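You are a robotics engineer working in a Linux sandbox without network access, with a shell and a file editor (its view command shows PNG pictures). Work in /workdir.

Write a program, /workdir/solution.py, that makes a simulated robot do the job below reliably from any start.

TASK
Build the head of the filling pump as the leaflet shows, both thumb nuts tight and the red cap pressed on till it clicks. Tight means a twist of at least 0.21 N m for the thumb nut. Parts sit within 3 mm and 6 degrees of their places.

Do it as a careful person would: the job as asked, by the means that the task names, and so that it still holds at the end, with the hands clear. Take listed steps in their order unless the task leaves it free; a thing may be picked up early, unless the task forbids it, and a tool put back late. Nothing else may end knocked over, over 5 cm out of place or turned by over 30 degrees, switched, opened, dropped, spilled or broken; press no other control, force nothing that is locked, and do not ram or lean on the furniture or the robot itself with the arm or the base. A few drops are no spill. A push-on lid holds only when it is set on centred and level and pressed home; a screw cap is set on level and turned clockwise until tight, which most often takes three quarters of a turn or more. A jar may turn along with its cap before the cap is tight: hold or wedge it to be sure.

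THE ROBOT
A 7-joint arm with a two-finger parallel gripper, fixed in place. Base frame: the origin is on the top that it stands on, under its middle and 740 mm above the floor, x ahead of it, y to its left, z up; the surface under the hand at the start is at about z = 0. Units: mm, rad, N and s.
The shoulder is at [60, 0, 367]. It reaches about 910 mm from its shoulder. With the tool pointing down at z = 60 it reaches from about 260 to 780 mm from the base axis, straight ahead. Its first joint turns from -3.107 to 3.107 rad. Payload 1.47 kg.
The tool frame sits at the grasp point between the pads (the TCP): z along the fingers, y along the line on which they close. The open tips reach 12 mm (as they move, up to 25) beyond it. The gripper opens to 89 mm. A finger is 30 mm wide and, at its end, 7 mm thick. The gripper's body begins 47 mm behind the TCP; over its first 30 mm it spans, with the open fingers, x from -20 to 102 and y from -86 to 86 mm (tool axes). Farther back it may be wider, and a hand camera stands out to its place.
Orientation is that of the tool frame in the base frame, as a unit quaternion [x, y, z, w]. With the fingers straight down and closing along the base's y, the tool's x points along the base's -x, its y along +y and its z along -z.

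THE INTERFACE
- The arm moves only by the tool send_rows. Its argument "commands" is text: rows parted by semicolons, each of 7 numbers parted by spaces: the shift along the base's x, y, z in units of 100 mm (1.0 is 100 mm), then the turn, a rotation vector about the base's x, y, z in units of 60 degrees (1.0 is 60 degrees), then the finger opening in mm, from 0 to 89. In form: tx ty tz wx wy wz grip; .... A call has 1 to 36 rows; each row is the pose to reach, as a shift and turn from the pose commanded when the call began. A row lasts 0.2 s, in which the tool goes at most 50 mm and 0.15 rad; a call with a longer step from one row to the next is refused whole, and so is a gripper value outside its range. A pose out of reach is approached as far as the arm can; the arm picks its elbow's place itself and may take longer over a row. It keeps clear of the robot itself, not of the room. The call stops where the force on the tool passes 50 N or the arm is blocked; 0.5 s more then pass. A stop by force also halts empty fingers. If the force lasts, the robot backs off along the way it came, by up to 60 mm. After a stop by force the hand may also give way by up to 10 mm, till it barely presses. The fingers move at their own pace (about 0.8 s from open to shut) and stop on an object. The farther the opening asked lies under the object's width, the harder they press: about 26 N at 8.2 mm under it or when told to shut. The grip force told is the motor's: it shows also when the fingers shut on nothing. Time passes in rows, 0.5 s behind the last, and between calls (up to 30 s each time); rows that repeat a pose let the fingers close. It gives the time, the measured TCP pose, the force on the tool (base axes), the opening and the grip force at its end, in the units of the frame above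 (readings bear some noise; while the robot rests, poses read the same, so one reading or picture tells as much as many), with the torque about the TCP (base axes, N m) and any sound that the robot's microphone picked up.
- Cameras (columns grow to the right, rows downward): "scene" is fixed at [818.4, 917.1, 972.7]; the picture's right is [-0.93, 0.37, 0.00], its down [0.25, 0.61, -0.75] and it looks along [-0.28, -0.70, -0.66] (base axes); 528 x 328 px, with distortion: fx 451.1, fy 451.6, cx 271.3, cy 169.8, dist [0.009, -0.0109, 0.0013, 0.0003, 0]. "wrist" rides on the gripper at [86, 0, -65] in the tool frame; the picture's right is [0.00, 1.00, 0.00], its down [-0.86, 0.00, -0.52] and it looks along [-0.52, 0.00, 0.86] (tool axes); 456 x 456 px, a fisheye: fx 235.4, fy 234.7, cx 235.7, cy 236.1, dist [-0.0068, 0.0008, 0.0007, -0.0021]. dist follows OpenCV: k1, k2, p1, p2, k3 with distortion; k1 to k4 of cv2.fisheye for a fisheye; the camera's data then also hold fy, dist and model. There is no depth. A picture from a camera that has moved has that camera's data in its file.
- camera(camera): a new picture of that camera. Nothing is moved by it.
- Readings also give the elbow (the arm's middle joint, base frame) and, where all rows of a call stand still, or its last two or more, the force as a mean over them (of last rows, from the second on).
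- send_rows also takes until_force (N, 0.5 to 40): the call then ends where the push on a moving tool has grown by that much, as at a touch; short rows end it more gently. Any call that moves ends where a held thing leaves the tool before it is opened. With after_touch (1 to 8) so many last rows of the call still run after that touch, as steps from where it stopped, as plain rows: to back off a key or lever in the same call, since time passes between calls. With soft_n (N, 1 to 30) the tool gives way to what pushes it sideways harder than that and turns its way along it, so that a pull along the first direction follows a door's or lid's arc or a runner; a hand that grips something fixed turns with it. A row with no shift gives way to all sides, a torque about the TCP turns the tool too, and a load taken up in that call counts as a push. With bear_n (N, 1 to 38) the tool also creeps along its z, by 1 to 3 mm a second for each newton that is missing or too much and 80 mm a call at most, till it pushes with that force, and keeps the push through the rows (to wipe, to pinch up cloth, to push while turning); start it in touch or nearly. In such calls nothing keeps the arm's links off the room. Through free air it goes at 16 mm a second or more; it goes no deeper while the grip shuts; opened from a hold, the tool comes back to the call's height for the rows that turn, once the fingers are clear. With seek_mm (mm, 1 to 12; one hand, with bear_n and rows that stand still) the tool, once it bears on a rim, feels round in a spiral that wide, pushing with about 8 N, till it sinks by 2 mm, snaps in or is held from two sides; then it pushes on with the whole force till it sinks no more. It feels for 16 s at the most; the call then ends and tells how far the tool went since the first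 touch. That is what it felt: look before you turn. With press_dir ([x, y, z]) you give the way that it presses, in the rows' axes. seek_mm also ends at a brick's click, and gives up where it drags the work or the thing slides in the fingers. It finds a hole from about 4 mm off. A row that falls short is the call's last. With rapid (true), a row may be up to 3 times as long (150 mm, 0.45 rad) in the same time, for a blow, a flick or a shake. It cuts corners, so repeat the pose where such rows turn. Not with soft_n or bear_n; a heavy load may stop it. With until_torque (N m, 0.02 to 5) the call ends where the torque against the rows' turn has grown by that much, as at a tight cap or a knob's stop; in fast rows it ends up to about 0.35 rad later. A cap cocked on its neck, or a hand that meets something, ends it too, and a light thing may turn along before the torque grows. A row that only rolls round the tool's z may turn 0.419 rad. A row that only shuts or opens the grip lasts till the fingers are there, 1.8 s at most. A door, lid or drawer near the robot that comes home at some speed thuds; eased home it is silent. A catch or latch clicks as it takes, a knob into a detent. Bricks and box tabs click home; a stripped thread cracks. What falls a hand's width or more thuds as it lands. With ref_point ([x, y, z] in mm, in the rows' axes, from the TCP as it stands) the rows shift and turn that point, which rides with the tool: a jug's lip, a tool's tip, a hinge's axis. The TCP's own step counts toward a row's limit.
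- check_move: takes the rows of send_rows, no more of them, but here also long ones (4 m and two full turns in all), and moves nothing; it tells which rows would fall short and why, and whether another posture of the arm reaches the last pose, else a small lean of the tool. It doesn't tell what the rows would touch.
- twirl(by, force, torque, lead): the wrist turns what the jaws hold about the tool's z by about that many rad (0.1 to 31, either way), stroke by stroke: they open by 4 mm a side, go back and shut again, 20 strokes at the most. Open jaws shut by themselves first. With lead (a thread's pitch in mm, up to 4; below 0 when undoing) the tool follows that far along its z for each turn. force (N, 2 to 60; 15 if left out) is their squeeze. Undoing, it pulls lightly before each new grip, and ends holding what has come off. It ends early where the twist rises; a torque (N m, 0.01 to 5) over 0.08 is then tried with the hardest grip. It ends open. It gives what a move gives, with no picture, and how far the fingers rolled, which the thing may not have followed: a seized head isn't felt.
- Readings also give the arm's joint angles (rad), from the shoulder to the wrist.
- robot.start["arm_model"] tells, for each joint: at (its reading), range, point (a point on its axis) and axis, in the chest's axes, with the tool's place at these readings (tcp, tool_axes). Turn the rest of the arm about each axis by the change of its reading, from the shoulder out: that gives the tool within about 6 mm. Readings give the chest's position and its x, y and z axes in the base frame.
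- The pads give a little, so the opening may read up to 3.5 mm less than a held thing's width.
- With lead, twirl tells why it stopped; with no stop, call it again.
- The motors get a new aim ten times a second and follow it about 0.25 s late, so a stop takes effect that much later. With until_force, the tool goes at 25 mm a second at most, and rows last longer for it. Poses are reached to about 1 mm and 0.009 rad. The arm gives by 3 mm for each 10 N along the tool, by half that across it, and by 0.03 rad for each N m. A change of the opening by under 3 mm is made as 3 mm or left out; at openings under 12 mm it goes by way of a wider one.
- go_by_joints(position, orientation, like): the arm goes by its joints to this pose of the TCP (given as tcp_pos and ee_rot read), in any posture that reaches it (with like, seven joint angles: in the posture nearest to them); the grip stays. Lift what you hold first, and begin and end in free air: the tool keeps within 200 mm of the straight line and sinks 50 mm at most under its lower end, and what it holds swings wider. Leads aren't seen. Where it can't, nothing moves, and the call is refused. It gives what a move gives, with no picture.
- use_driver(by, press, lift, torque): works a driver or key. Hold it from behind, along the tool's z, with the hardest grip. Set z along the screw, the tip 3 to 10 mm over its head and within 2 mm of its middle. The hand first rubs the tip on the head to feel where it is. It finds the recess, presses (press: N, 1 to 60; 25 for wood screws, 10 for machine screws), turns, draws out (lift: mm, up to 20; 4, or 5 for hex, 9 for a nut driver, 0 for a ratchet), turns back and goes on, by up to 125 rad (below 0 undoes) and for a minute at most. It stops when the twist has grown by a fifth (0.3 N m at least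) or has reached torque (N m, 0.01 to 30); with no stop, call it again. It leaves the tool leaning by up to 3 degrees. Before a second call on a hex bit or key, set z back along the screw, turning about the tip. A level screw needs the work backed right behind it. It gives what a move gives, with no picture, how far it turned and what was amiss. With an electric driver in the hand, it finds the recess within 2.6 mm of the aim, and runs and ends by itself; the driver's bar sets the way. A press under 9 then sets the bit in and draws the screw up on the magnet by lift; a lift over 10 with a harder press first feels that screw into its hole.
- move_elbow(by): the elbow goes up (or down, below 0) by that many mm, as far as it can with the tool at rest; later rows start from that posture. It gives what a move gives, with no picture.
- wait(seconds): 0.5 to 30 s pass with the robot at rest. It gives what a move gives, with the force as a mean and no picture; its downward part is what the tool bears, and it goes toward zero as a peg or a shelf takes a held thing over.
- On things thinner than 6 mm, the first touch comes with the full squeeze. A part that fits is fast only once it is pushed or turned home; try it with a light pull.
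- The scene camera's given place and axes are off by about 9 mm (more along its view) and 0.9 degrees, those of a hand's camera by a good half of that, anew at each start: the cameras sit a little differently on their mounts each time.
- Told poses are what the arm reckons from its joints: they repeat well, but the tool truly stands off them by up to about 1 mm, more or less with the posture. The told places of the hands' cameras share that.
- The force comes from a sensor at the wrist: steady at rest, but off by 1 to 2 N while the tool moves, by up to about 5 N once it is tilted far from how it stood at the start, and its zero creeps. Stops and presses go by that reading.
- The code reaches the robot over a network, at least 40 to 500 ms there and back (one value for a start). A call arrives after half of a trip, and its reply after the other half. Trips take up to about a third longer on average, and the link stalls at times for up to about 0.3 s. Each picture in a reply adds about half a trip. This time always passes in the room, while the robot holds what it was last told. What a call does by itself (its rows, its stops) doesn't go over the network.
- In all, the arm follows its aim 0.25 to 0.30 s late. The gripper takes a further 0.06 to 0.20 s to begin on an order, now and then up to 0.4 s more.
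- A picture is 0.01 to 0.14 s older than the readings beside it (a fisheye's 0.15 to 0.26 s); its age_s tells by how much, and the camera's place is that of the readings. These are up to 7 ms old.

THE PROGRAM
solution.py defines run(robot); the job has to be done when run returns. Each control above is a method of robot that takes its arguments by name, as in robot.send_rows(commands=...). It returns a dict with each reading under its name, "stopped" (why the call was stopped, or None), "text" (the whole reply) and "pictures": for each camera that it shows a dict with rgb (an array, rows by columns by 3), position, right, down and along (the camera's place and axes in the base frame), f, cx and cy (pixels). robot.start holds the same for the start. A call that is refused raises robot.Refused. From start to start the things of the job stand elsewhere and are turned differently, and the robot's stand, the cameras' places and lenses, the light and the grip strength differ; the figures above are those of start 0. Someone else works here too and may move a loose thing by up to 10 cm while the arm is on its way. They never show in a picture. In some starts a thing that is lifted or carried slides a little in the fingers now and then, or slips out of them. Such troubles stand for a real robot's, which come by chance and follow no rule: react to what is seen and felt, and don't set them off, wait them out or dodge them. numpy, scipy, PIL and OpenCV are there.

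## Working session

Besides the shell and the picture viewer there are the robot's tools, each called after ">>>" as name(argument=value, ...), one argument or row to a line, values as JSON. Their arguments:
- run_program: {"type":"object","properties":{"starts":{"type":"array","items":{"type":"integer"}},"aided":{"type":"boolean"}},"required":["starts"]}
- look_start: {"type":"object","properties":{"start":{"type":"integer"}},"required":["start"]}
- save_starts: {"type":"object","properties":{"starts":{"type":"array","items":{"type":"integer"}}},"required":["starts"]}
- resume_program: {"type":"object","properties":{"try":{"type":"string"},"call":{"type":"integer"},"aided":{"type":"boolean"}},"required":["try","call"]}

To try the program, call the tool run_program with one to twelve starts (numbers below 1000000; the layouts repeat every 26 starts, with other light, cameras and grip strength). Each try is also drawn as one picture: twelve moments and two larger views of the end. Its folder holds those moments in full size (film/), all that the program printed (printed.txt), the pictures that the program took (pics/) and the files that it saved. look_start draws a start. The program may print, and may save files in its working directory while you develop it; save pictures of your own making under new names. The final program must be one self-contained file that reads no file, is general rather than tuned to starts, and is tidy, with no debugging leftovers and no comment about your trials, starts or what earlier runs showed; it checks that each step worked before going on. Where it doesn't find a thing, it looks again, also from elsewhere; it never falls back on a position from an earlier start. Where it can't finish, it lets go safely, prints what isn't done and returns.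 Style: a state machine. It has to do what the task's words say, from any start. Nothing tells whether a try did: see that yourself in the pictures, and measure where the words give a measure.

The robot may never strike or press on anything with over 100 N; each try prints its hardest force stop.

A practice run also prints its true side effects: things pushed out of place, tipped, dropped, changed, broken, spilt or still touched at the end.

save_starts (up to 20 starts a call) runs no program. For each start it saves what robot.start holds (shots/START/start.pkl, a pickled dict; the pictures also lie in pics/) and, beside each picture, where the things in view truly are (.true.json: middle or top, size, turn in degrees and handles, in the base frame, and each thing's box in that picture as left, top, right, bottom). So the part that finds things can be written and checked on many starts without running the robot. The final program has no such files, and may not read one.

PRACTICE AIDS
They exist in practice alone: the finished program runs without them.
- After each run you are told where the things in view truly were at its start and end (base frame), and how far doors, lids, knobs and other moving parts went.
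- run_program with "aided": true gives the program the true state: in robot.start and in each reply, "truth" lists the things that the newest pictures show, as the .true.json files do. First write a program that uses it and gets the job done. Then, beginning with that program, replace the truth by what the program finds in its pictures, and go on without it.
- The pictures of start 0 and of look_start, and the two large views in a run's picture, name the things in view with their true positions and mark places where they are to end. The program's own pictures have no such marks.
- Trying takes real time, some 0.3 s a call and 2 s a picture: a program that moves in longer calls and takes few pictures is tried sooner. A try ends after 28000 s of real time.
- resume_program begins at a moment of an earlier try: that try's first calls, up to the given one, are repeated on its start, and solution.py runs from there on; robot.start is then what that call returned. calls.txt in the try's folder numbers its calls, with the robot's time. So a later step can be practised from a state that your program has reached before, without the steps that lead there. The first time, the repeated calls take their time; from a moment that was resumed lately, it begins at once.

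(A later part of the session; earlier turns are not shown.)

```bash
cd /workdir; ls -la . src dev; wc -l src/*.py; cat src/00_head.py src/10_geometry.py src/15_shapes.py
```

```text
.:
total 124
drwxr-xr-x 11 agent agent  4096 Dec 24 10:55 .
drwxr-xr-x 22 root  root   4096 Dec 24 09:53 ..
drwxr-xr-x  2 agent agent  4096 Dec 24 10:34 __pycache__
drwxr-xr-x  2 agent agent  4096 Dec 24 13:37 dev
drwxr-xr-x  4 agent agent  4096 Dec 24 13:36 old
drwxr-xr-x  2 agent agent  4096 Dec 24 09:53 pics
drwxr-xr-x 39 agent agent  4096 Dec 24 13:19 runs
drwxr-xr-x 28 agent agent  4096 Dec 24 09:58 shots
-rw-r--r--  1 agent agent 75663 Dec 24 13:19 solution.py
drwxr-xr-x  2 agent agent  4096 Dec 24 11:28 src
drwxr-xr-x  3 agent agent  4096 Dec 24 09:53 start0
drwxr-xr-x  2 agent agent  4096 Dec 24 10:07 v

dev:
total 228
drwxr-xr-x  2 agent agent  4096 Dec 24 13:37 .
drwxr-xr-x 11 agent agent  4096 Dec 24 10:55 ..
-rw-r--r--  1 agent agent  1649 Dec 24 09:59 base.py
-rw-r--r--  1 agent agent   469 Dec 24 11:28 build.py
-rw-r--r--  1 agent agent  1541 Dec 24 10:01 cam.py
-rw-r--r--  1 agent agent  2995 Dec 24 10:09 dims.py
-rw-r--r--  1 agent agent   596 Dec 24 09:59 e1.py
-rw-r--r--  1 agent agent  1253 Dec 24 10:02 e2.py
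-rw-r--r--  1 agent agent  2163 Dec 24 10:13 e3.py
-rw-r--r--  1 agent agent  1553 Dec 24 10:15 e4.py
-rw-r--r--  1 agent agent   613 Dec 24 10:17 e5.py
-rw-r--r--  1 agent agent  1999 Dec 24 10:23 e5h.py
-rw-r--r--  1 agent agent  1564 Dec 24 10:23 e6.py
-rw-r--r--  1 agent agent   633 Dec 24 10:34 e6h.py
-rw-r--r--  1 agent agent  1051 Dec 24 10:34 e7.py
-rw-r--r--  1 agent agent   950 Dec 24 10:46 e8.py
-rw-r--r--  1 agent agent  2881 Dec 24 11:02 h.pkl
-rw-r--r--  1 agent agent  5014 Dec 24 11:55 hook.py
-rw-r--r--  1 agent agent   814 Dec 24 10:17 ik.py
-rw-r--r--  1 agent agent   882 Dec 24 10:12 kin.py
-rw-r--r--  1 agent agent 39985 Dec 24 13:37 layouts.pkl
-rw-r--r--  1 agent agent  3607 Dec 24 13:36 lib.py
-rw-r--r--  1 agent agent   788 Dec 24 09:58 mont.py
-rw-r--r--  1 agent agent  1925 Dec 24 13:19 probe1.py
-rwxr-xr-x  1 agent agent   289 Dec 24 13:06 sb.sh
-rw-r--r--  1 agent agent   302 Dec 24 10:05 show.py
-rw-r--r--  1 agent agent   459 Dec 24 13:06 slides.py
-rw-r--r--  1 agent agent   915 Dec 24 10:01 t1.py
-rw-r--r--  1 agent agent  1119 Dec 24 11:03 t10.py
-rw-r--r--  1 agent agent   947 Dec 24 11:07 t11.py
-rw-r--r--  1 agent agent  1504 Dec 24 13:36 t12.py
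-rw-r--r--  1 agent agent   849 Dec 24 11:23 t13.py
-rw-r--r--  1 agent agent  1652 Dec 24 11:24 t14.py
-rw-r--r--  1 agent agent   338 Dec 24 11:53 t15.py
-rw-r--r--  1 agent agent   353 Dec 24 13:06 t16.py
-rw-r--r--  1 agent agent   909 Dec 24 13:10 t17.py
-rw-r--r--  1 agent agent   722 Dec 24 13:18 t18.py
-rw-r--r--  1 agent agent   639 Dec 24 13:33 t19.py
-rw-r--r--  1 agent agent   266 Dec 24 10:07 t2.py
-rw-r--r--  1 agent agent  1801 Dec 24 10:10 t3.py
-rw-r--r--  1 agent agent  2506 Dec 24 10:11 t4.py
-rw-r--r--  1 agent agent  1702 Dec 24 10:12 t5.py
-rw-r--r--  1 agent agent   694 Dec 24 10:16 t6.py
-rw-r--r--  1 agent agent   793 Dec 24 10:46 t7.py
-rw-r--r--  1 agent agent   749 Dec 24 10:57 t8.py
-rw-r--r--  1 agent agent   621 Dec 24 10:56 t9.py
-rw-r--r--  1 agent agent   906 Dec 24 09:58 tab.py

src:
total 96
drwxr-xr-x  2 agent agent  4096 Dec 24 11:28 .
drwxr-xr-x 11 agent agent  4096 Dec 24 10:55 ..
-rw-r--r--  1 agent agent   166 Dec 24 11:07 00_head.py
-rw-r--r--  1 agent agent  9373 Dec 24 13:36 10_geometry.py
-rw-r--r--  1 agent agent  3483 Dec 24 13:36 15_shapes.py
-rw-r--r--  1 agent agent  6108 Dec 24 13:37 17_parts.py
-rw-r--r--  1 agent agent  9832 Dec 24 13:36 20_view.py
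-rw-r--r--  1 agent agent  5915 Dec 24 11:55 25_finding.py
-rw-r--r--  1 agent agent  3133 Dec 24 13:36 30_kinematics.py
-rw-r--r--  1 agent agent  3042 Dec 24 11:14 40_arm.py
-rw-r--r--  1 agent agent  9935 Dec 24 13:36 50_planner.py
-rw-r--r--  1 agent agent 18791 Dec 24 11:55 60_assembly.py
    9 src/00_head.py
  223 src/10_geometry.py
   63 src/15_shapes.py
  103 src/17_parts.py
  173 src/20_view.py
  109 src/25_finding.py
   66 src/30_kinematics.py
   70 src/40_arm.py
  195 src/50_planner.py
  420 src/60_assembly.py
 1431 total
import collections
import functools
import itertools

import cv2
import numpy as np
from scipy import ndimage, optimize
from scipy.spatial.transform import Rotation

# ---------------------------------------------------------------- geometry

UP = np.array([0.0, 0.0, 1.0])


def unit(v):
    v = np.asarray(v, float)
    return v / np.maximum(np.linalg.norm(v, axis=-1, keepdims=True), 1e-9)


def wrap(angle, period=2 * np.pi):
    return (angle + period / 2) % period - period / 2


def turn(vector):
    return Rotation.from_rotvec(vector).as_matrix()


def polar(radius, angle, z=0.0):
    angle = np.asarray(angle, float)
    return np.stack([radius * np.cos(angle), radius * np.sin(angle), z + 0 * angle], -1)


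class Pose:
    """A rigid frame: origin p and axes R (as columns)."""

    def __init__(self, p=(0, 0, 0), R=None):
        self.p = np.array(p, float)
        self.R = np.eye(3) if R is None else np.array(R, float)

    @staticmethod
    def flat(x, y, z=0.0, yaw=0.0):
        return Pose((x, y, z), turn(UP * yaw))

    def __matmul__(self, other):
        return Pose(self(other.p), self.R @ other.R)

    def __call__(self, points):
        return np.asarray(points, float) @ self.R.T + self.p

    def local(self, points):
        return (np.asarray(points, float) - self.p) @ self.R

    def inverse(self):
        return Pose(-self.p @ self.R, self.R.T)

    def shifted(self, by):
        return Pose(self.p + by, self.R)

    def nudged(self, step):
        """This frame shifted by step[:3] and turned by step[3:], both in its own axes."""
        return self @ Pose(step[:3], turn(step[3:]))

    def apart(self, other):
        """Distance and angle to another frame."""
        return np.linalg.norm(self.p - other.p), Rotation.from_matrix(self.R.T @ other.R).magnitude()

    @property
    def yaw(self):
        return np.arctan2(self.R[1, 0], self.R[0, 0])

    @property
    def lean(self):
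        return np.arccos(np.clip(self.R[2, 2], -1, 1))


def spread(low, high, count):
    count = max(1, int(count))
    return low + (high - low) * (np.arange(count) + 0.5) / count


def edge_rows(points, tangents, beside):
    """Edges are rows of a point, its tangent and a small step off the solid's flank."""
    return np.stack(np.broadcast_arrays(points, tangents, beside), 1)


class Block:
    """A box between limits on the axes of a frame; `edges` names those that pictures show."""

    def __init__(self, xs, ys, zs, frame=Pose(), edges="top side foot"):
        low, high = np.sort([xs, ys, zs]).T
        self.frame = frame @ Pose((low + high) / 2)
        self.half = (high - low) / 2
        self.shown = edges.split()

    def distance(self, points):
        x, y, z = np.moveaxis(np.abs(self.frame.local(points)) - self.half, -1, 0)
        outside = np.hypot(np.hypot(np.maximum(x, 0), np.maximum(y, 0)), np.maximum(z, 0))
        return outside + np.minimum(np.maximum(np.maximum(x, y), z), 0)

    def hides(self, points, eye):
        start, ways = self.frame.local(eye), (points - eye) @ self.frame.R + 1e-9
        a, b = (-self.half - start) / ways, (self.half - start) / ways
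        enter = functools.reduce(np.maximum, np.minimum(a, b).T, 0).T
        leave = functools.reduce(np.minimum, np.maximum(a, b).T, 1).T
        return enter < leave - 0.003

    def edges(self, eye, spacing):
        rows = []
        for axis in range(3):
            steps = spread(-1, 1, 2 * self.half[axis] / spacing)
            for signs in itertools.product((-1, 1), repeat=2):
                corner = np.insert(np.array(signs, float), axis, 0)
                if eye is None or ("foot", "side", "top")[int(corner[2]) + 1] in self.shown:
                    along = np.eye(3)[axis]
                    points = self.frame((corner + steps[:, None] * along) * self.half)
                    rows.append(edge_rows(points, self.frame.R @ along, self.frame.R @ (corner * [0.8, 0.8, -0.3])))
        return rows


class Round:
    """An upright cylinder, with a bore if given, or a sector of one around the +y direction."""

    def __init__(self, x, y, radius, zs, bore=0.0, span=np.pi, edges="top side foot"):
        self.centre = np.array([x, y, 0.0])
        self.radius, self.zs, self.bore, self.span = radius, zs, bore, span
        self.shown = edges.split()

    def distance(self, points):
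        q = points - self.centre
        r = np.hypot(q[..., 0], q[..., 1])
        across = np.maximum(r - self.radius, self.bore - r) if self.bore else r - self.radius
        if self.span < np.pi:
            across = np.maximum(across, (np.abs(np.arctan2(q[..., 0], q[..., 1])) - self.span) * r)
        along = np.maximum(q[..., 2] - self.zs[1], self.zs[0] - q[..., 2])
        return np.hypot(np.maximum(across, 0), np.maximum(along, 0)) + np.minimum(np.maximum(across, along), 0)

    def hides(self, points, eye):
        start, ways = eye - self.centre, points - eye + 1e-9
        flat = (ways[..., :2] ** 2).sum(-1)
        nearest = -(ways[..., :2] @ start[:2]) / flat
        half = np.sqrt(np.maximum(nearest ** 2 + ((self.radius - 0.15) ** 2 - start[:2] @ start[:2]) / flat, 0))
        a, b = ((z - start[2]) / ways[..., 2] for z in self.zs)
        enter = np.maximum(np.maximum(nearest - half, np.minimum(a, b)), 0)
        leave = np.minimum(np.minimum(nearest + half, np.maximum(a, b)), 0.997)
        hidden = enter < leave
        if self.bore:
            steps = np.linspace(enter[hidden], leave[hidden], 14)[1:-1, :, None]
            hidden[hidden] = self.distance(eye + steps * ways[hidden]).min(0) < -0.15
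        return hidden

    def edges(self, eye, spacing):
        rows = []
        for end, z, inward in (("foot", self.zs[0], 0.3), ("top", self.zs[1], -0.3)):
            for radius, outward in ((self.radius, 0.8), (self.bore, -0.8)):
                if radius and (eye is None or end in self.shown):
                    a = np.pi / 2 + spread(-self.span, self.span, max(12, 2 * self.span * radius / spacing))
                    rows.append(edge_rows(self.centre + polar(radius, a, z), polar(1, a + np.pi / 2),
                                          polar(outward, a, inward)))
        flanks = np.pi / 2 + spread(-self.span, self.span, 6) if eye is None else self.horizon(eye)
        heights = spread(*self.zs, np.ptp(self.zs) / spacing)[:, None] * UP
        return rows + [edge_rows(self.centre + polar(self.radius, a) + heights, UP, polar(0.8, a)) for a in flanks]

    def horizon(self, eye):
        """The angles at which the flank turns away from the eye."""
        dx, dy, _ = eye - self.centre
        half = np.arccos(min(1, self.radius / max(np.hypot(dx, dy), 1e-6)))
        if "side" not in self.shown or half < 0.5:
            return []
        return [a for a in np.arctan2(dy, dx) + np.array([-half, half]) if abs(wrap(a - np.pi / 2)) <= self.span]


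class Shape:
    """A union of solids, in its own frame."""

    def __init__(self, *solids, spacing=2.5):
        self.solids, self.spacing = solids, spacing
        wires = [np.concatenate([rows[:, 0] for rows in solid.edges(None, 5.0)]) for solid in solids]
        self.wire = np.concatenate(wires)
        self.boxes = [(wire.min(0) - 1, wire.max(0) + 1) for wire in [self.wire, *wires]]
        self.middle = np.mean(self.boxes[0], axis=0)
        self.radius = np.linalg.norm(self.wire - self.middle, axis=1).max()

    def nearest(self, points, enough):
        """The least distance of the points, counted up to `enough`."""
        for solid, (low, high) in zip([None, *self.solids], self.boxes):
            x, y, z = (np.abs(points - (low + high) / 2) < (high - low) / 2 + enough).T
            near = points[x & y & z]
            if solid is None:
                points = near
            elif len(near):
                enough = min(enough, solid.distance(near).min())
            if not len(points):
                break
        return enough

    def distance(self, points):
        return np.min([solid.distance(points) for solid in self.solids], axis=0)

    def hides(self, points, eye):
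        return np.any([solid.hides(points, eye) for solid in self.solids], axis=0)

    def edges(self, eye):
        """The edges that show from the eye: not hidden, and not buried where two solids join."""
        edges = np.concatenate([rows for solid in self.solids for rows in solid.edges(eye, self.spacing)])
        edges = edges[self.distance(edges[:, 0] + edges[:, 2]) > -0.1]
        return edges[~self.hides(edges[:, 0], eye)]


class Body:
    """A shape at a place."""

    def __init__(self, shape, pose=Pose()):
        self.shape, self.pose = shape, pose

    @property
    def middle(self):
        return self.pose(self.shape.middle)

    def distance(self, points):
        return self.shape.distance(self.pose.local(points))

    def hides(self, points, eye):
        return self.shape.hides(self.pose.local(points), self.pose.local(eye))

    def clearance(self, other, enough=25.0, shifts=np.zeros((1, 3))):
        """The free distance to another body, counted up to `enough`, while this one is moved by the shifts."""
        apart = np.linalg.norm(self.middle + shifts - other.middle, axis=1) - self.shape.radius - other.shape.radius
        shifts = shifts[apart < enough]
        for a, b, sign in ((self, other, 1), (other, self, -1)) if len(shifts) else ():
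            points = (b.pose.inverse() @ a.pose)(a.shape.wire) + sign * (shifts @ b.pose.R)[:, None]
            enough = b.shape.nearest(points.reshape(-1, 3), enough)
        return enough
# ---------------------------------------------------------------- what things look like

SOCKETS = np.radians([-90, 30, 150])
SOCKET_RADIUS = 26.0
STUDS = (-66.0, 66.0)
FRAME_Y = -64.0
DECK = 70.0
SIDES = (-1, 1)

CASE = Block((-98.7, 98.7), (-83.6, 83.6), (0, DECK), edges="top")
CASE_CORNERS = np.array([(x, y, 0) for x in (-100, 100) for y in (-85, 85)])
HOUSING = Shape(
    CASE,
    Block((-121, 121), (-13, 13), (0, 7), edges=""),
    Round(0, 0, 37, (DECK, 76), edges="top"),
    *[Round(*polar(SOCKET_RADIUS, a)[:2], 8.5, (76, 86), bore=5.3, edges="top side") for a in SOCKETS],
    Round(0, 0, 5, (76, 149), edges="side"),
    *[Round(x, 0, 3.6, (DECK, 150.5), edges="top side") for x in STUDS],
    *[Block((-38.3, 38.3), (FRAME_Y + 9.5 * s, FRAME_Y + 12.5 * s), (DECK, 78.5), edges="top") for s in SIDES],
    *[Block((35.3 * s, 38.3 * s), (FRAME_Y - 12.5, FRAME_Y + 12.5), (DECK, 78.5), edges="top") for s in SIDES],
    spacing=4.0)
LEAFLET = Shape(Block((-210, 210), (0, 326), (-2, 0), Pose((0, -95.5, 1), turn([0.95, 0, 0])), edges="top"),
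                spacing=10.0)
BACKDROP = Shape(Block((-900, 900), (390, 400), (0, 900)))
STAND = Shape(Block((-135, 140), (-130, 215), (75, 100)), Round(0, 40, 120, (0, 75)),
              Round(60, 0, 80, (100, 430)), Round(-95, 175, 65, (100, 900)))

PIN_HOLES = (-40.0, 0.0, 40.0)
PIN_FOOT = 4.0
PIN_BLOCK = Shape(Block((-60, 60), (-18, 18), (0, 16)), spacing=4.0)
PIN = Shape(Round(0, 0, 5, (1, 43)), Round(0, 0, 4, (0, 44), edges="top foot"), spacing=2.0)
ROLLER = Shape(Round(0, 0, 13, (0, 22), bore=5.2))
STAR = Shape(Round(0, 0, 12, (0, 18), bore=5.2),
             *[Round(*polar(SOCKET_RADIUS, a)[:2], 9.6, (0, 8), bore=5.2) for a in SOCKETS],
             *[Block((9, 19), (-6, 6), (0, 8), Pose.flat(0, 0, 0, a), edges="top foot") for a in SOCKETS])
TRACK = Shape(Round(0, 0, 57, (0, 58), bore=43, span=np.pi / 2),
              *[Round(x, 0, 12, (0, 58), bore=4.6) for x in STUDS], spacing=4.0)
GUIDE = Shape(Block((-35, 35), (-9, 9), (0, 22)), Block((-18.2, 18.2), (-9, 9), (22, 42), edges="top side"),
              *[Block((26 * s, 35 * s), (-9, 9), (22, 42), edges="top side") for s in SIDES])
LUGS = Shape(*[Block((-6, 6), (27 * s, 55 * s), (6, 20)) for s in SIDES])
COVER = Shape(Block((-84, 84), (-60, 60), (0, 6), edges="top"), *LUGS.solids, spacing=4.0)
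NUT = Shape(Round(0, 0, 14.5, (6, 16), bore=3.6), Round(0, 0, 8, (0, 6), bore=3.6, edges="side foot"))
CAP = Shape(Round(0, 0, 11, (0, 16.5), edges="top side foot"), Round(0, 0, 8.5, (16.5, 20), edges="top"))


def fingertip(gap):
    """How far the fingertips reach beyond the TCP at an opening."""
    return np.sqrt(55 ** 2 - ((gap - 18) / 2) ** 2) - 30.0


PALM = [Block((-29, 29), (-55, 55), (-80, -45)), Block((-42, 42), (-56, 56), (-165, -78)),
        Block((-62, -34), (-22, 22), (-129, -84)), Block((-49, 49), (-49, 49), (-250, -165))]
CAMERA = [Block((70, 118), (-21, 21), (-111, -62)), Block((37, 104), (-16, 16), (-144, -91))]


@functools.cache
def hand_at(gap, camera=True):
    """The hand in the tool's frame, opened by a whole number of millimetres."""
    pad, tip = gap / 2, fingertip(gap)
    steps = ((15.5, 7, tip - 10, tip), (16, 14, tip - 42, tip - 10), (15, 28, tip - 54, tip - 42),
             (15, 41, tip - 66, tip - 54), (15, min(52, 88 - pad), -95, tip - 66))
    fingers = [Block((-x, x), (pad * s, (pad + thick) * s), zs) for x, thick, *zs in steps for s in SIDES]
    return Shape(*fingers, *PALM, *CAMERA * camera)
```

```bash
cd /workdir; cat src/17_parts.py src/20_view.py src/25_finding.py
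```

```text
# ---------------------------------------------------------------- the parts

QUARTER = np.pi / 2
PAD_HALF = 15.0
PICK_ROOM = 12.0
RELEASE_ROOM = 8.0

# Fingers closing along `yaw` on an upright line at x, y that reaches over zs, where the part is that wide;
# margins: how near to the pads' edge that line may come, where their middle cannot get to it.
Pinch = collections.namedtuple("Pinch", "x y yaw width zs cost margins", defaults=[0.0, (3.5, 5.5, 9.0)])
# The tool's frame in the part's.
Grip = collections.namedtuple("Grip", "tool width cost")


class Kind:
    """A sort of part: how it looks, how it may lie and how it may be held.

    folds: how often it repeats in a full turn, 0 if it is round. tint: the logarithms of its brightness,
    red to green and blue to green against the table's, then how far brightness and hue may stray.
    tumbles: the turns that bring it from upright to its other ways of lying.
    """

    def __init__(self, name, shape, folds, tint, pinches=(), tumbles=(), reversible=False, painted=None):
        self.name, self.shape, self.folds, self.tint, self.pinches = name, shape, folds, tint, pinches
        self.painted = painted or shape
        self.height = shape.wire[:, 2].max()
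        self.spins = [Pose.flat(0, 0, 0, yaw) for yaw in np.linspace(0, 2 * np.pi, folds or 24, endpoint=False)]
        reverse = Pose(self.height * UP, turn([0, np.pi, 0]))
        self.alike = self.spins + [reverse @ spin for spin in self.spins if reversible]
        self.rests = [self.resting(turn(tumble)) for tumble in [(0, 0, 0), *tumbles]]

    def resting(self, axes):
        points = self.shape.wire @ axes.T
        return Pose(-np.append((points.min(0) + points.max(0))[:2] / 2, points[:, 2].min()), axes)

    def likeness(self, colour):
        red, green, blue = np.moveaxis(np.log(colour + 0.02), -1, 0)
        bright, warm, cold, stray, hue_stray = self.tint
        return np.exp(-0.5 * ((((red + green + blue) / 3 - bright) / stray) ** 2
                              + ((red - green - warm) ** 2 + (blue - green - cold) ** 2) / hue_stray ** 2))

    def grips(self):
        """All ways to put the pads on it, the surest first."""
        grips, steepest = [], 180 if any(rest.R[2, 2] < -0.9 for rest in self.rests) else 90
        for pinch, side, pitch in itertools.product(self.pinches, (0, np.pi) if self.folds else (0,),
                                                    np.radians(np.arange(-steepest, steepest + 1, 10))):
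            frame = Pose.flat(pinch.x, pinch.y, 0, pinch.yaw + side - QUARTER)
            axes = turn([0, np.pi - pitch, 0])
            line = spread(*pinch.zs, 2 * np.ptp(pinch.zs))[:, None] * UP
            end, inward = (pinch.zs[0], 1) if abs(pitch) < QUARTER + 0.01 else (pinch.zs[1], -1)
            asides = PAD_HALF * abs(np.cos(pitch)) - np.array(pinch.margins)
            for aside, inset in itertools.product([0, *asides, *-asides], (-2.0, 2.0, 4.5, 9.0)):
                tips = Pose((aside, 0, end + inward * (inset + PAD_HALF * abs(np.sin(pitch)))), axes)
                x, _, z = tips.local(line).T
                pressed = (np.abs(x) < PAD_HALF - 1) & (z < -0.5) & (z > -28)
                tool = frame @ tips @ Pose(-fingertip(pinch.width) * UP)
                hand = Body(hand_at(round(pinch.width + PICK_ROOM)), tool)
                if pressed.sum() >= 9 and hand.clearance(Body(self.shape), 2.0) > 1:
                    cost = pinch.cost + 20 / min(pressed.sum(), 32) + 0.03 * abs(x[pressed].mean())
                    grips.append(Grip(tool, pinch.width, cost))
        return sorted(grips, key=lambda grip: grip.cost)


class Part(Body):
    def __init__(self, kind, pose):
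        super().__init__(kind.shape, pose)
        self.kind = kind


ON_SIDE, ON_END, OVER = (QUARTER, 0, 0), (0, QUARTER, 0), (np.pi, 0, 0)
BLOCK_KIND = Kind("pin block", PIN_BLOCK, 2, (-0.8, -0.04, 0.06, 0.3, 0.1))
PIN_KIND = Kind("roller pin", PIN, 0, (0.0, -0.02, 0.03, 1.0, 0.08), [Pinch(0, 0, 0, 10, (18, 43))],
                [ON_SIDE], reversible=True)
ROLLER_KIND = Kind("roller", ROLLER, 0, (0.2, 0.02, -0.05, 0.3, 0.06), [Pinch(0, 0, 0, 26, (0, 22))],
                   [ON_SIDE], reversible=True)
STAR_KIND = Kind("rotor star", STAR, 3, (-0.65, -0.44, 0.47, 0.6, 0.2), [Pinch(0, 0, 0, 24, (8, 18))], [OVER])
TRACK_KIND = Kind("curved track", TRACK, 1, (-0.85, 0.0, 0.02, 0.35, 0.1),
                  [Pinch(*polar(49, a)[:2], a, 16, (28, 58), 2 * abs(a - QUARTER), ())
                   for a in QUARTER + np.array([0, -0.4, 0.4, -0.8, 0.8])], [ON_SIDE], reversible=True)
GUIDE_KIND = Kind("tube guide", GUIDE, 2, (-0.45, -0.55, -0.36, 0.6, 0.2),
                  [Pinch(0, 0, QUARTER, 18, (14, 42), 0, ()), Pinch(0, 0, 0, 70, (14, 42), 0.3, (9.0,))],
                  [ON_SIDE, OVER, ON_END])
COVER_KIND = Kind("cover", COVER, 2, (-0.28, 0.44, -0.49, 0.6, 0.2),
                  [Pinch(0, 41, 0, 12, (6, 20), 0, ()), Pinch(0, 41, QUARTER, 28, (6, 20), 0.5, ())], painted=LUGS)
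NUT_KIND = Kind("thumb nut", NUT, 0, (0.0, -0.01, 0.03, 1.0, 0.07), [Pinch(0, 0, 0, 28.5, (6, 16))], [OVER])
CAP_KIND = Kind("red cap", CAP, 0, (-0.45, 0.72, -0.04, 0.6, 0.22), [Pinch(0, 0, 0, 22, (0, 16.5))], [ON_SIDE, OVER])

KINDS = [BLOCK_KIND, ROLLER_KIND, STAR_KIND, TRACK_KIND, GUIDE_KIND, COVER_KIND, NUT_KIND, CAP_KIND, PIN_KIND]

# The leaflet's steps: a part's seat in the housing's frame, how far above it the part first meets its
# guides, and how far above it the part comes to rest before it is screwed or pressed home.
Step = collections.namedtuple("Step", "kind seat rim rest", defaults=[0.0])
STEPS = [
    *[Step(PIN_KIND, Pose(polar(SOCKET_RADIUS, a, 75)), 11) for a in SOCKETS],
    *[Step(ROLLER_KIND, Pose(polar(SOCKET_RADIUS, a, 86)), 33) for a in SOCKETS],
    Step(STAR_KIND, Pose((0, 0, 108)), 41),
    Step(TRACK_KIND, Pose((0, 0, DECK)), 80.5),
    Step(GUIDE_KIND, Pose((0, FRAME_Y, DECK)), 8.5),
    Step(COVER_KIND, Pose((0, 0, 128)), 22.5),
    *[Step(NUT_KIND, Pose((x, 0, 134)), 16.5, 7.2) for x in STUDS],
    Step(CAP_KIND, Pose((0, 0, 136)), 13, 10),
]
# ---------------------------------------------------------------- pictures

def edge_field(image, usable, floor):
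    """Edges as complex numbers: the angle is twice the gradient's, the length nears 1 on a clear edge."""
    gradient = cv2.Sobel(image, cv2.CV_32F, 1, 0, scale=0.125) + 1j * cv2.Sobel(image, cv2.CV_32F, 0, 1, scale=0.125)
    tensor = (gradient * gradient).mean(-1)
    grain = np.median(np.abs(tensor[usable])) if usable.any() else 0.0
    return (tensor / (np.abs(tensor) + floor ** 2 + 8 * grain)).astype(np.complex64)


class View:
    """One picture of the hand's camera. Its frame is the told one, corrected by the camera's true mounting."""

    def __init__(self, picture, tool, gap, mount):
        self.rgb = picture["rgb"].astype(np.float32)
        self.focal = np.array([picture["f"], picture.get("fy", picture["f"])])
        self.middle = np.array([picture["cx"], picture["cy"]])
        self.size = np.array(self.rgb.shape[1::-1])
        self.dist = picture["dist"]
        axes = np.stack([picture["right"], picture["down"], picture["along"]], 1)
        self.told = Pose(picture["position"], Rotation.from_matrix(axes).as_matrix())
        self.tool, self.mount = tool, mount
        self.hand = Body(hand_at(round(gap), camera=False), tool)
        self.smooth = cv2.GaussianBlur(np.sqrt(self.rgb + 4) * 22, (0, 0), 0.6)
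        open_part = np.zeros(self.rgb.shape[:2], bool)
        open_part[self.size[1] // 7:self.size[1] * 4 // 7, self.size[0] // 7:self.size[0] * 6 // 7] = True
        field = edge_field(self.smooth, open_part, 2.0)
        self.edges = np.dstack([field.real, field.imag])
        self.ground = np.median(self.rgb[open_part], axis=0)

    @property
    def pose(self):
        return self.told.nudged(self.mount)

    def pixels(self, points, pose=None):
        x, y, z = np.moveaxis((pose or self.pose).local(points), -1, 0)
        r = np.maximum(np.hypot(x, y), 1e-9)
        angle = np.minimum(np.arctan2(r, z), 1.5)
        scale = angle * np.polyval([*self.dist[3::-1], 1], angle * angle) / r
        return np.stack([x * scale, y * scale], -1) * self.focal + self.middle

    def sees(self, points, bodies=()):
        pixels, eye = self.pixels(points), self.pose.p
        seen = ((pixels > 3) & (pixels < self.size - 4)).all(-1)
        seen &= np.linalg.norm(pixels - self.middle, axis=-1) < 0.52 * self.size[0]
        for body in [self.hand, *bodies]:
            seen &= ~body.hides(points, eye)
        return seen

    @staticmethod
    def sample(image, pixels):
        flat = pixels.astype(np.float32).reshape(-1, 2)
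        padded = np.pad(flat, ((0, 512 - len(flat) % 512), (0, 0))).reshape(-1, 512, 2)
        values = cv2.remap(image, padded, None, cv2.INTER_LINEAR)
        return values.reshape(-1, image.shape[2])[:len(flat)].reshape(*pixels.shape[:-1], image.shape[2])

    def find_edges(self, pixels, normals, reach):
        """Along each normal: the offset of the likeliest edge, and its strength."""
        offsets = np.arange(-reach - 1, reach + 1.01, 0.5)
        profile = self.sample(self.smooth, pixels[:, None] + normals[:, None] * offsets[:, None])
        slope = np.sqrt(((profile[:, 2:] - profile[:, :-2]) ** 2).mean(-1))
        inner = slope[:, 1:-1]
        peak = (inner >= slope[:, :-2]) & (inner > slope[:, 2:])
        weight = np.exp(-0.5 * (offsets[2:-2] / (0.6 * reach)) ** 2)
        best = np.argmax(peak * np.sqrt(inner) * weight, 1)
        rows = np.arange(len(best))
        a, b, c = (slope[rows, best + i] for i in range(3))
        shift = 0.25 * (a - c) / np.minimum(a - 2 * b + c, -1e-6)
        return offsets[best + 2] + np.clip(shift, -0.25, 0.25), b * peak[rows, best]

    def outline(self, body, others=()):
        """The body's edges, in its own frame, that this picture should show."""
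        edges = body.shape.edges(body.pose.local(self.pose.p))
        return edges[self.sees(body.pose(edges[:, 0]), others)]

    def trace(self, edges, pose, camera=None):
        """Where edges fall in the picture, and their normals there."""
        pixels = self.pixels(pose(edges[:, 0]), camera)
        along = unit(self.pixels(pose(edges[:, 0] + 0.1 * edges[:, 1]), camera) - pixels)
        return pixels, along[:, ::-1] * [-1, 1]

    def accord(self, pixels, normals):
        """From -1 to 1: how clearly the picture has edges with these normals at these pixels."""
        x, y = normals.T
        return (self.sample(self.edges, pixels) * np.stack([x * x - y * y, 2 * x * y], 1)).sum(-1)

    def agreement(self, body, others=()):
        return self.accord(*self.trace(self.outline(body, others), body.pose))


def settle(shape, views, frames, play, others, reaches):
    """Fits figures, each free by about its `play`, so that the shape's edges fall on those in the views.

    frames(figures, view) gives the shape's frame and the camera's.
    """
    figures, ones = np.zeros(len(play)), np.eye(len(play))
    outlines = [view.outline(Body(shape, frames(figures, view)[0]), others) for view in views]
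    for reach in reaches:
        slopes, offsets, trust = [], [], []
        for view, edges in zip(views, outlines):
            pixels, normals = view.trace(edges, *frames(figures * play, view))
            offset, strength = view.find_edges(pixels, normals, reach)
            moved = [frames((figures + 0.01 * one) * play, view) for one in ones]
            slopes.append(np.stack([100 * ((view.pixels(pose(edges[:, 0]), camera) - pixels) * normals).sum(1)
                                    for pose, camera in moved], 1))
            offsets.append(offset)
            trust.append(np.clip(strength / 15, 0, 1) ** 2)
        slopes, offsets, trust = map(np.concatenate, (slopes, offsets, trust))
        step = np.zeros(len(play))
        for scale in (reach, reach / 2, reach / 4, reach / 5):
            weights = trust / (1 + ((offsets - slopes @ step) / scale) ** 2)
            step = np.linalg.solve((slopes.T * weights) @ slopes + ones, (slopes.T * weights) @ offsets - figures)
        figures += step
    return figures * play


class Chart:
    """Views laid flat onto level planes over a square of the table, and merged."""

    COARSE = 4

    def __init__(self, views, centre, reach, cell, bodies):
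        self.views, self.cell, self.bodies = views, cell, bodies
        self.count = int(2 * reach / cell / self.COARSE + 1)
        self.corner = np.asarray(centre[:2]) - (self.count * self.COARSE - 1) * cell / 2
        self.layer = functools.cache(self.lay)

    def points(self, z=0.0, every=1):
        steps = (np.arange(self.count * self.COARSE // every) * every + (every - 1) / 2) * self.cell
        x, y = np.meshgrid(self.corner[0] + steps, self.corner[1] + steps)
        return np.dstack([x, y, np.full_like(x, z)])

    def lay(self, z):
        """At this height: the edge field, the colour against the table's, and where any view sees."""
        points, size = self.points(z, self.COARSE), (self.count * self.COARSE,) * 2
        edges, colour, total = 0, 0, 1e-6
        for view in self.views:
            ray = view.pose.p - points
            sharpness = view.sees(points, self.bodies) * 300 ** 3 * np.abs(ray[..., 2]) / (ray * ray).sum(-1) ** 2
            weight = cv2.resize(sharpness.astype(np.float32), size)
            pixels = cv2.resize(view.pixels(points).astype(np.float32), size)
            flat = cv2.GaussianBlur(cv2.remap(view.smooth, pixels, None, cv2.INTER_LINEAR), (0, 0), 0.6)
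            edges = edges + weight * edge_field(flat, weight > 0, 2.0)
            colour = colour + weight[..., None] * cv2.remap(view.rgb, pixels, None, cv2.INTER_LINEAR) / view.ground
            total = total + weight
        return ndimage.gaussian_filter(edges / total, 0.6), colour / total[..., None], total > 1e-3

    def matches(self, shape, rest, period, wanted, count):
        """The best places for the shape, resting so, among the cells that are wanted: (score, frame) pairs."""
        edges = shape.edges(rest.local(1e4 * UP))
        edges = edges[shape.distance(edges[:, 0] - edges[:, 2] + 6 * rest.R[2]) > 0]
        points, tangents = rest(edges[:, 0]), edges[:, 1] @ rest.R.T
        chosen = np.flatnonzero(np.abs(tangents[:, 2]) < 0.9)
        chosen = chosen[spread(0, len(chosen), min(len(chosen), 80)).astype(int)]
        heights, layers = np.unique(4 * np.round(points[chosen, 2] / 4), return_inverse=True)
        places = (points[chosen, 0] + 1j * points[chosen, 1]) / self.cell
        facing = -np.exp(-2j * np.arctan2(tangents[chosen, 1], tangents[chosen, 0]))
        border = int(np.abs(places).max() + 2)
        fields = np.pad([self.layer(z)[0] for z in heights], ((0, 0), (border, border), (border, border)))
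        rows, columns = np.nonzero(wanted)
        cells = (rows + border) * fields.shape[2] + columns + border
        best, yaws = np.zeros(wanted.shape), np.zeros(wanted.shape)
        for yaw in spread(0, period, period * np.abs(places).max() / 1.5):
            turned = np.round(places * np.exp(1j * yaw))
            offsets = ((layers * fields.shape[1] + turned.imag) * fields.shape[2] + turned.real).astype(int)
            phases = (facing * np.exp(-2j * yaw) / len(facing)).astype(np.complex64)
            score = (fields.ravel()[cells[:, None] + offsets] @ phases).real
            better = score > best[rows, columns]
            best[rows[better], columns[better]], yaws[rows[better], columns[better]] = score[better], yaw
        rows, columns = np.nonzero((best == ndimage.maximum_filter(best, int(16 / self.cell))) & (best > 0.05))
        ranked = sorted(zip(best[rows, columns], rows, columns), reverse=True)[:count]
        return [(score, Pose.flat(*self.corner + self.cell * np.array([column, row]), 0, yaws[row, column]) @ rest)
                for score, row, column in ranked]
# ---------------------------------------------------------------- finding things

def slid(pose, figures):
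    """A frame shifted over the table and turned about the upright."""
    return Pose(pose.p + [figures[0], figures[1], 0], turn(UP * figures[2]) @ pose.R)


def fit_on_level(shape, pose, views, others, play=(4, 4, 0.1), reaches=(4, 3, 2, 1.5, 1.5)):
    return slid(pose, settle(shape, views, lambda figures, view: (slid(pose, figures), view.pose), play, others, reaches))


def support(body, views, others):
    """How well the views bear the body's edges out (-1 to 1), and how many edge points they show."""
    agreement = np.concatenate([view.agreement(body, others) for view in views])
    return agreement.sum() / (len(agreement) + 5), len(agreement)


def find_housing(views, centre, reach, cell):
    chart = Chart(views, centre, reach, cell, [Body(STAND)])
    edges, _, seen = chart.layer(76.0)
    busy = ndimage.uniform_filter(np.abs(edges), int(60 / cell)) > 0.2
    found = chart.matches(HOUSING, Pose(), 2 * np.pi, busy & seen, 1)
    return Body(HOUSING, found[0][1]) if found and found[0][0] > 0.27 else None


def calibrate(housing, views):
    """The housing's frame and the camera's mounting that make the views agree."""
    play = np.array([10, 10, 0.1, 4, 4, 4, 0.008, 0.008, 0.008])
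    singles = [(view, find_housing([view], housing.pose.p, 150, 2.0)) for view in views]
    singles = [(view, view.pixels(body.pose(HOUSING.wire[::20]))) for view, body in singles
               if body and body.pose.apart(housing.pose)[0] < 25 and body.pose.apart(housing.pose)[1] < 0.2]

    def frames(figures, view):
        return slid(housing.pose, figures), view.told.nudged(figures[3:])

    def misfit(figures):
        misses = [3 * figures / play]
        for view, pixels in singles:
            pose, camera = frames(figures, view)
            misses.append(0.2 * (view.pixels(pose(HOUSING.wire[::20]), camera) - pixels).ravel())
        return np.concatenate(misses)

    rough = optimize.least_squares(misfit, np.zeros(9), x_scale=play, loss="soft_l1").x
    figures = rough + settle(HOUSING, views, lambda f, view: frames(rough + f, view), play, [], (4, 3, 3, 2, 2, 1.5))
    return slid(housing.pose, figures), figures[3:]


def find_leaflet(views, housing):
    chart = Chart(views, housing.pose((0, 200, 0)), 450, 4.0, [housing])
    behind = housing.pose.local(chart.points())
    wanted = (np.abs(behind[..., 0]) < 220) & (np.abs(behind[..., 1] - 290) < 90)
    found = chart.matches(LEAFLET, Pose.flat(0, 0, 0, housing.pose.yaw - 0.4), 0.8, wanted, 4)
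    bodies = [Body(LEAFLET, fit_on_level(LEAFLET, pose, views, [housing])) for _, pose in found]
    return max(bodies, key=lambda body: support(body, views, [housing])[0], default=None)


def belief(part, views, others):
    """From 0 to about 0.8: how well the views show this part here, by its edges and its colour."""
    kind, colours = part.kind, []
    for view in views:
        edges = view.outline(Body(kind.painted, part.pose), others)
        pixels = view.pixels(part.pose([edges[:, 0] - 3 * edges[:, 2], edges[:, 0] + 16 * edges[:, 2]]))
        colours.append(view.sample(view.rgb, pixels) / view.ground)
    likeness = kind.likeness(np.concatenate(colours, 1))
    inside, around = likeness.sum(1) / (likeness.shape[1] + 1)
    blurred = max(0, around - max(0.45, kind.likeness(np.ones(3))))
    return support(part, views, others)[0] * np.clip(0.25 + 1.5 * inside, 0, 1) * max(0, 1 - 3 * blurred)


def search(kind, rest, chart, others, count):
    """The likeliest places of a part that rests so, as (belief, part) pairs."""
    edges, colour, _ = chart.layer(4 * np.round(rest(kind.painted.wire)[:, 2].max() / 4))
    cue = ndimage.uniform_filter(kind.likeness(colour) * np.abs(edges), int(2 * kind.painted.radius / chart.cell))
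    period = 2 * np.pi if abs(rest.R[2, 2]) < 0.9 else 2 * np.pi / kind.folds if kind.folds else 0
    if kind.shape.radius > 30:
        cue[1::2] = cue[:, 1::2] = 0
    wanted = cue > max(0.01, np.sort(cue, None)[-min(cue.size, 20000 if period else 80000)])
    parts = [Part(kind, fit_on_level(kind.shape, pose, chart.views, others))
             for _, pose in chart.matches(kind.shape, rest, period, wanted, count)]
    return [(belief(part, chart.views, others), part) for part in parts]


def fit_in_hand(kind, hold, view, others):
    """The held part's frame in the tool's, allowing for a slide along the pads or a turn between them."""
    pivot = Pose((0, 0, 16))

    def moved(base, figures):
        x, z, pitch, y, roll, spin = figures
        return pivot @ Pose((x, y, z), turn([roll, pitch, 0])) @ pivot.inverse() @ base @ Pose.flat(0, 0, 0, spin)

    def fitted(base, play=(2, 2, 0.05)):
        figures = settle(kind.shape, [view], lambda f, _: (view.tool @ moved(base, f), view.pose),
                         (*play, 0.3, 0.005, 0.03), others, (4, 3, 2, 1.5, 1.5))
        return moved(base, figures)

    edges = view.outline(Body(kind.shape, view.tool @ hold), others)
    shifts = np.array(list(itertools.product(np.arange(-12, 12.1, 1.2), [0], np.arange(-12, 16.1, 1.2))))
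    starts = []
    for pitch in np.arange(-0.6, 0.61, 0.06):
        pose = view.tool @ moved(hold, (0, 0, pitch, 0, 0, 0))
        _, normals = view.trace(edges, pose)
        pixels = view.pixels(pose(edges[:, 0]) + (shifts @ view.tool.R.T)[:, None])
        scores = view.accord(pixels, normals).sum(1)
        x, _, z = shifts[np.argmax(scores)]
        starts.append((scores.max(), (x, z, pitch, 0, 0, 0)))
    holds = [fitted(hold, (1, 0.15, 0.004))] + [fitted(moved(hold, figures)) for _, figures in sorted(starts, reverse=True)[:3]]
    beliefs = [belief(Part(kind, view.tool @ each), [view], others) for each in holds]
    best = np.argmax(np.array(beliefs) - np.array([0, 0.15, 0.15, 0.15]) * (9 if kind is PIN_KIND else 1))
    return holds[best], beliefs[best]
```

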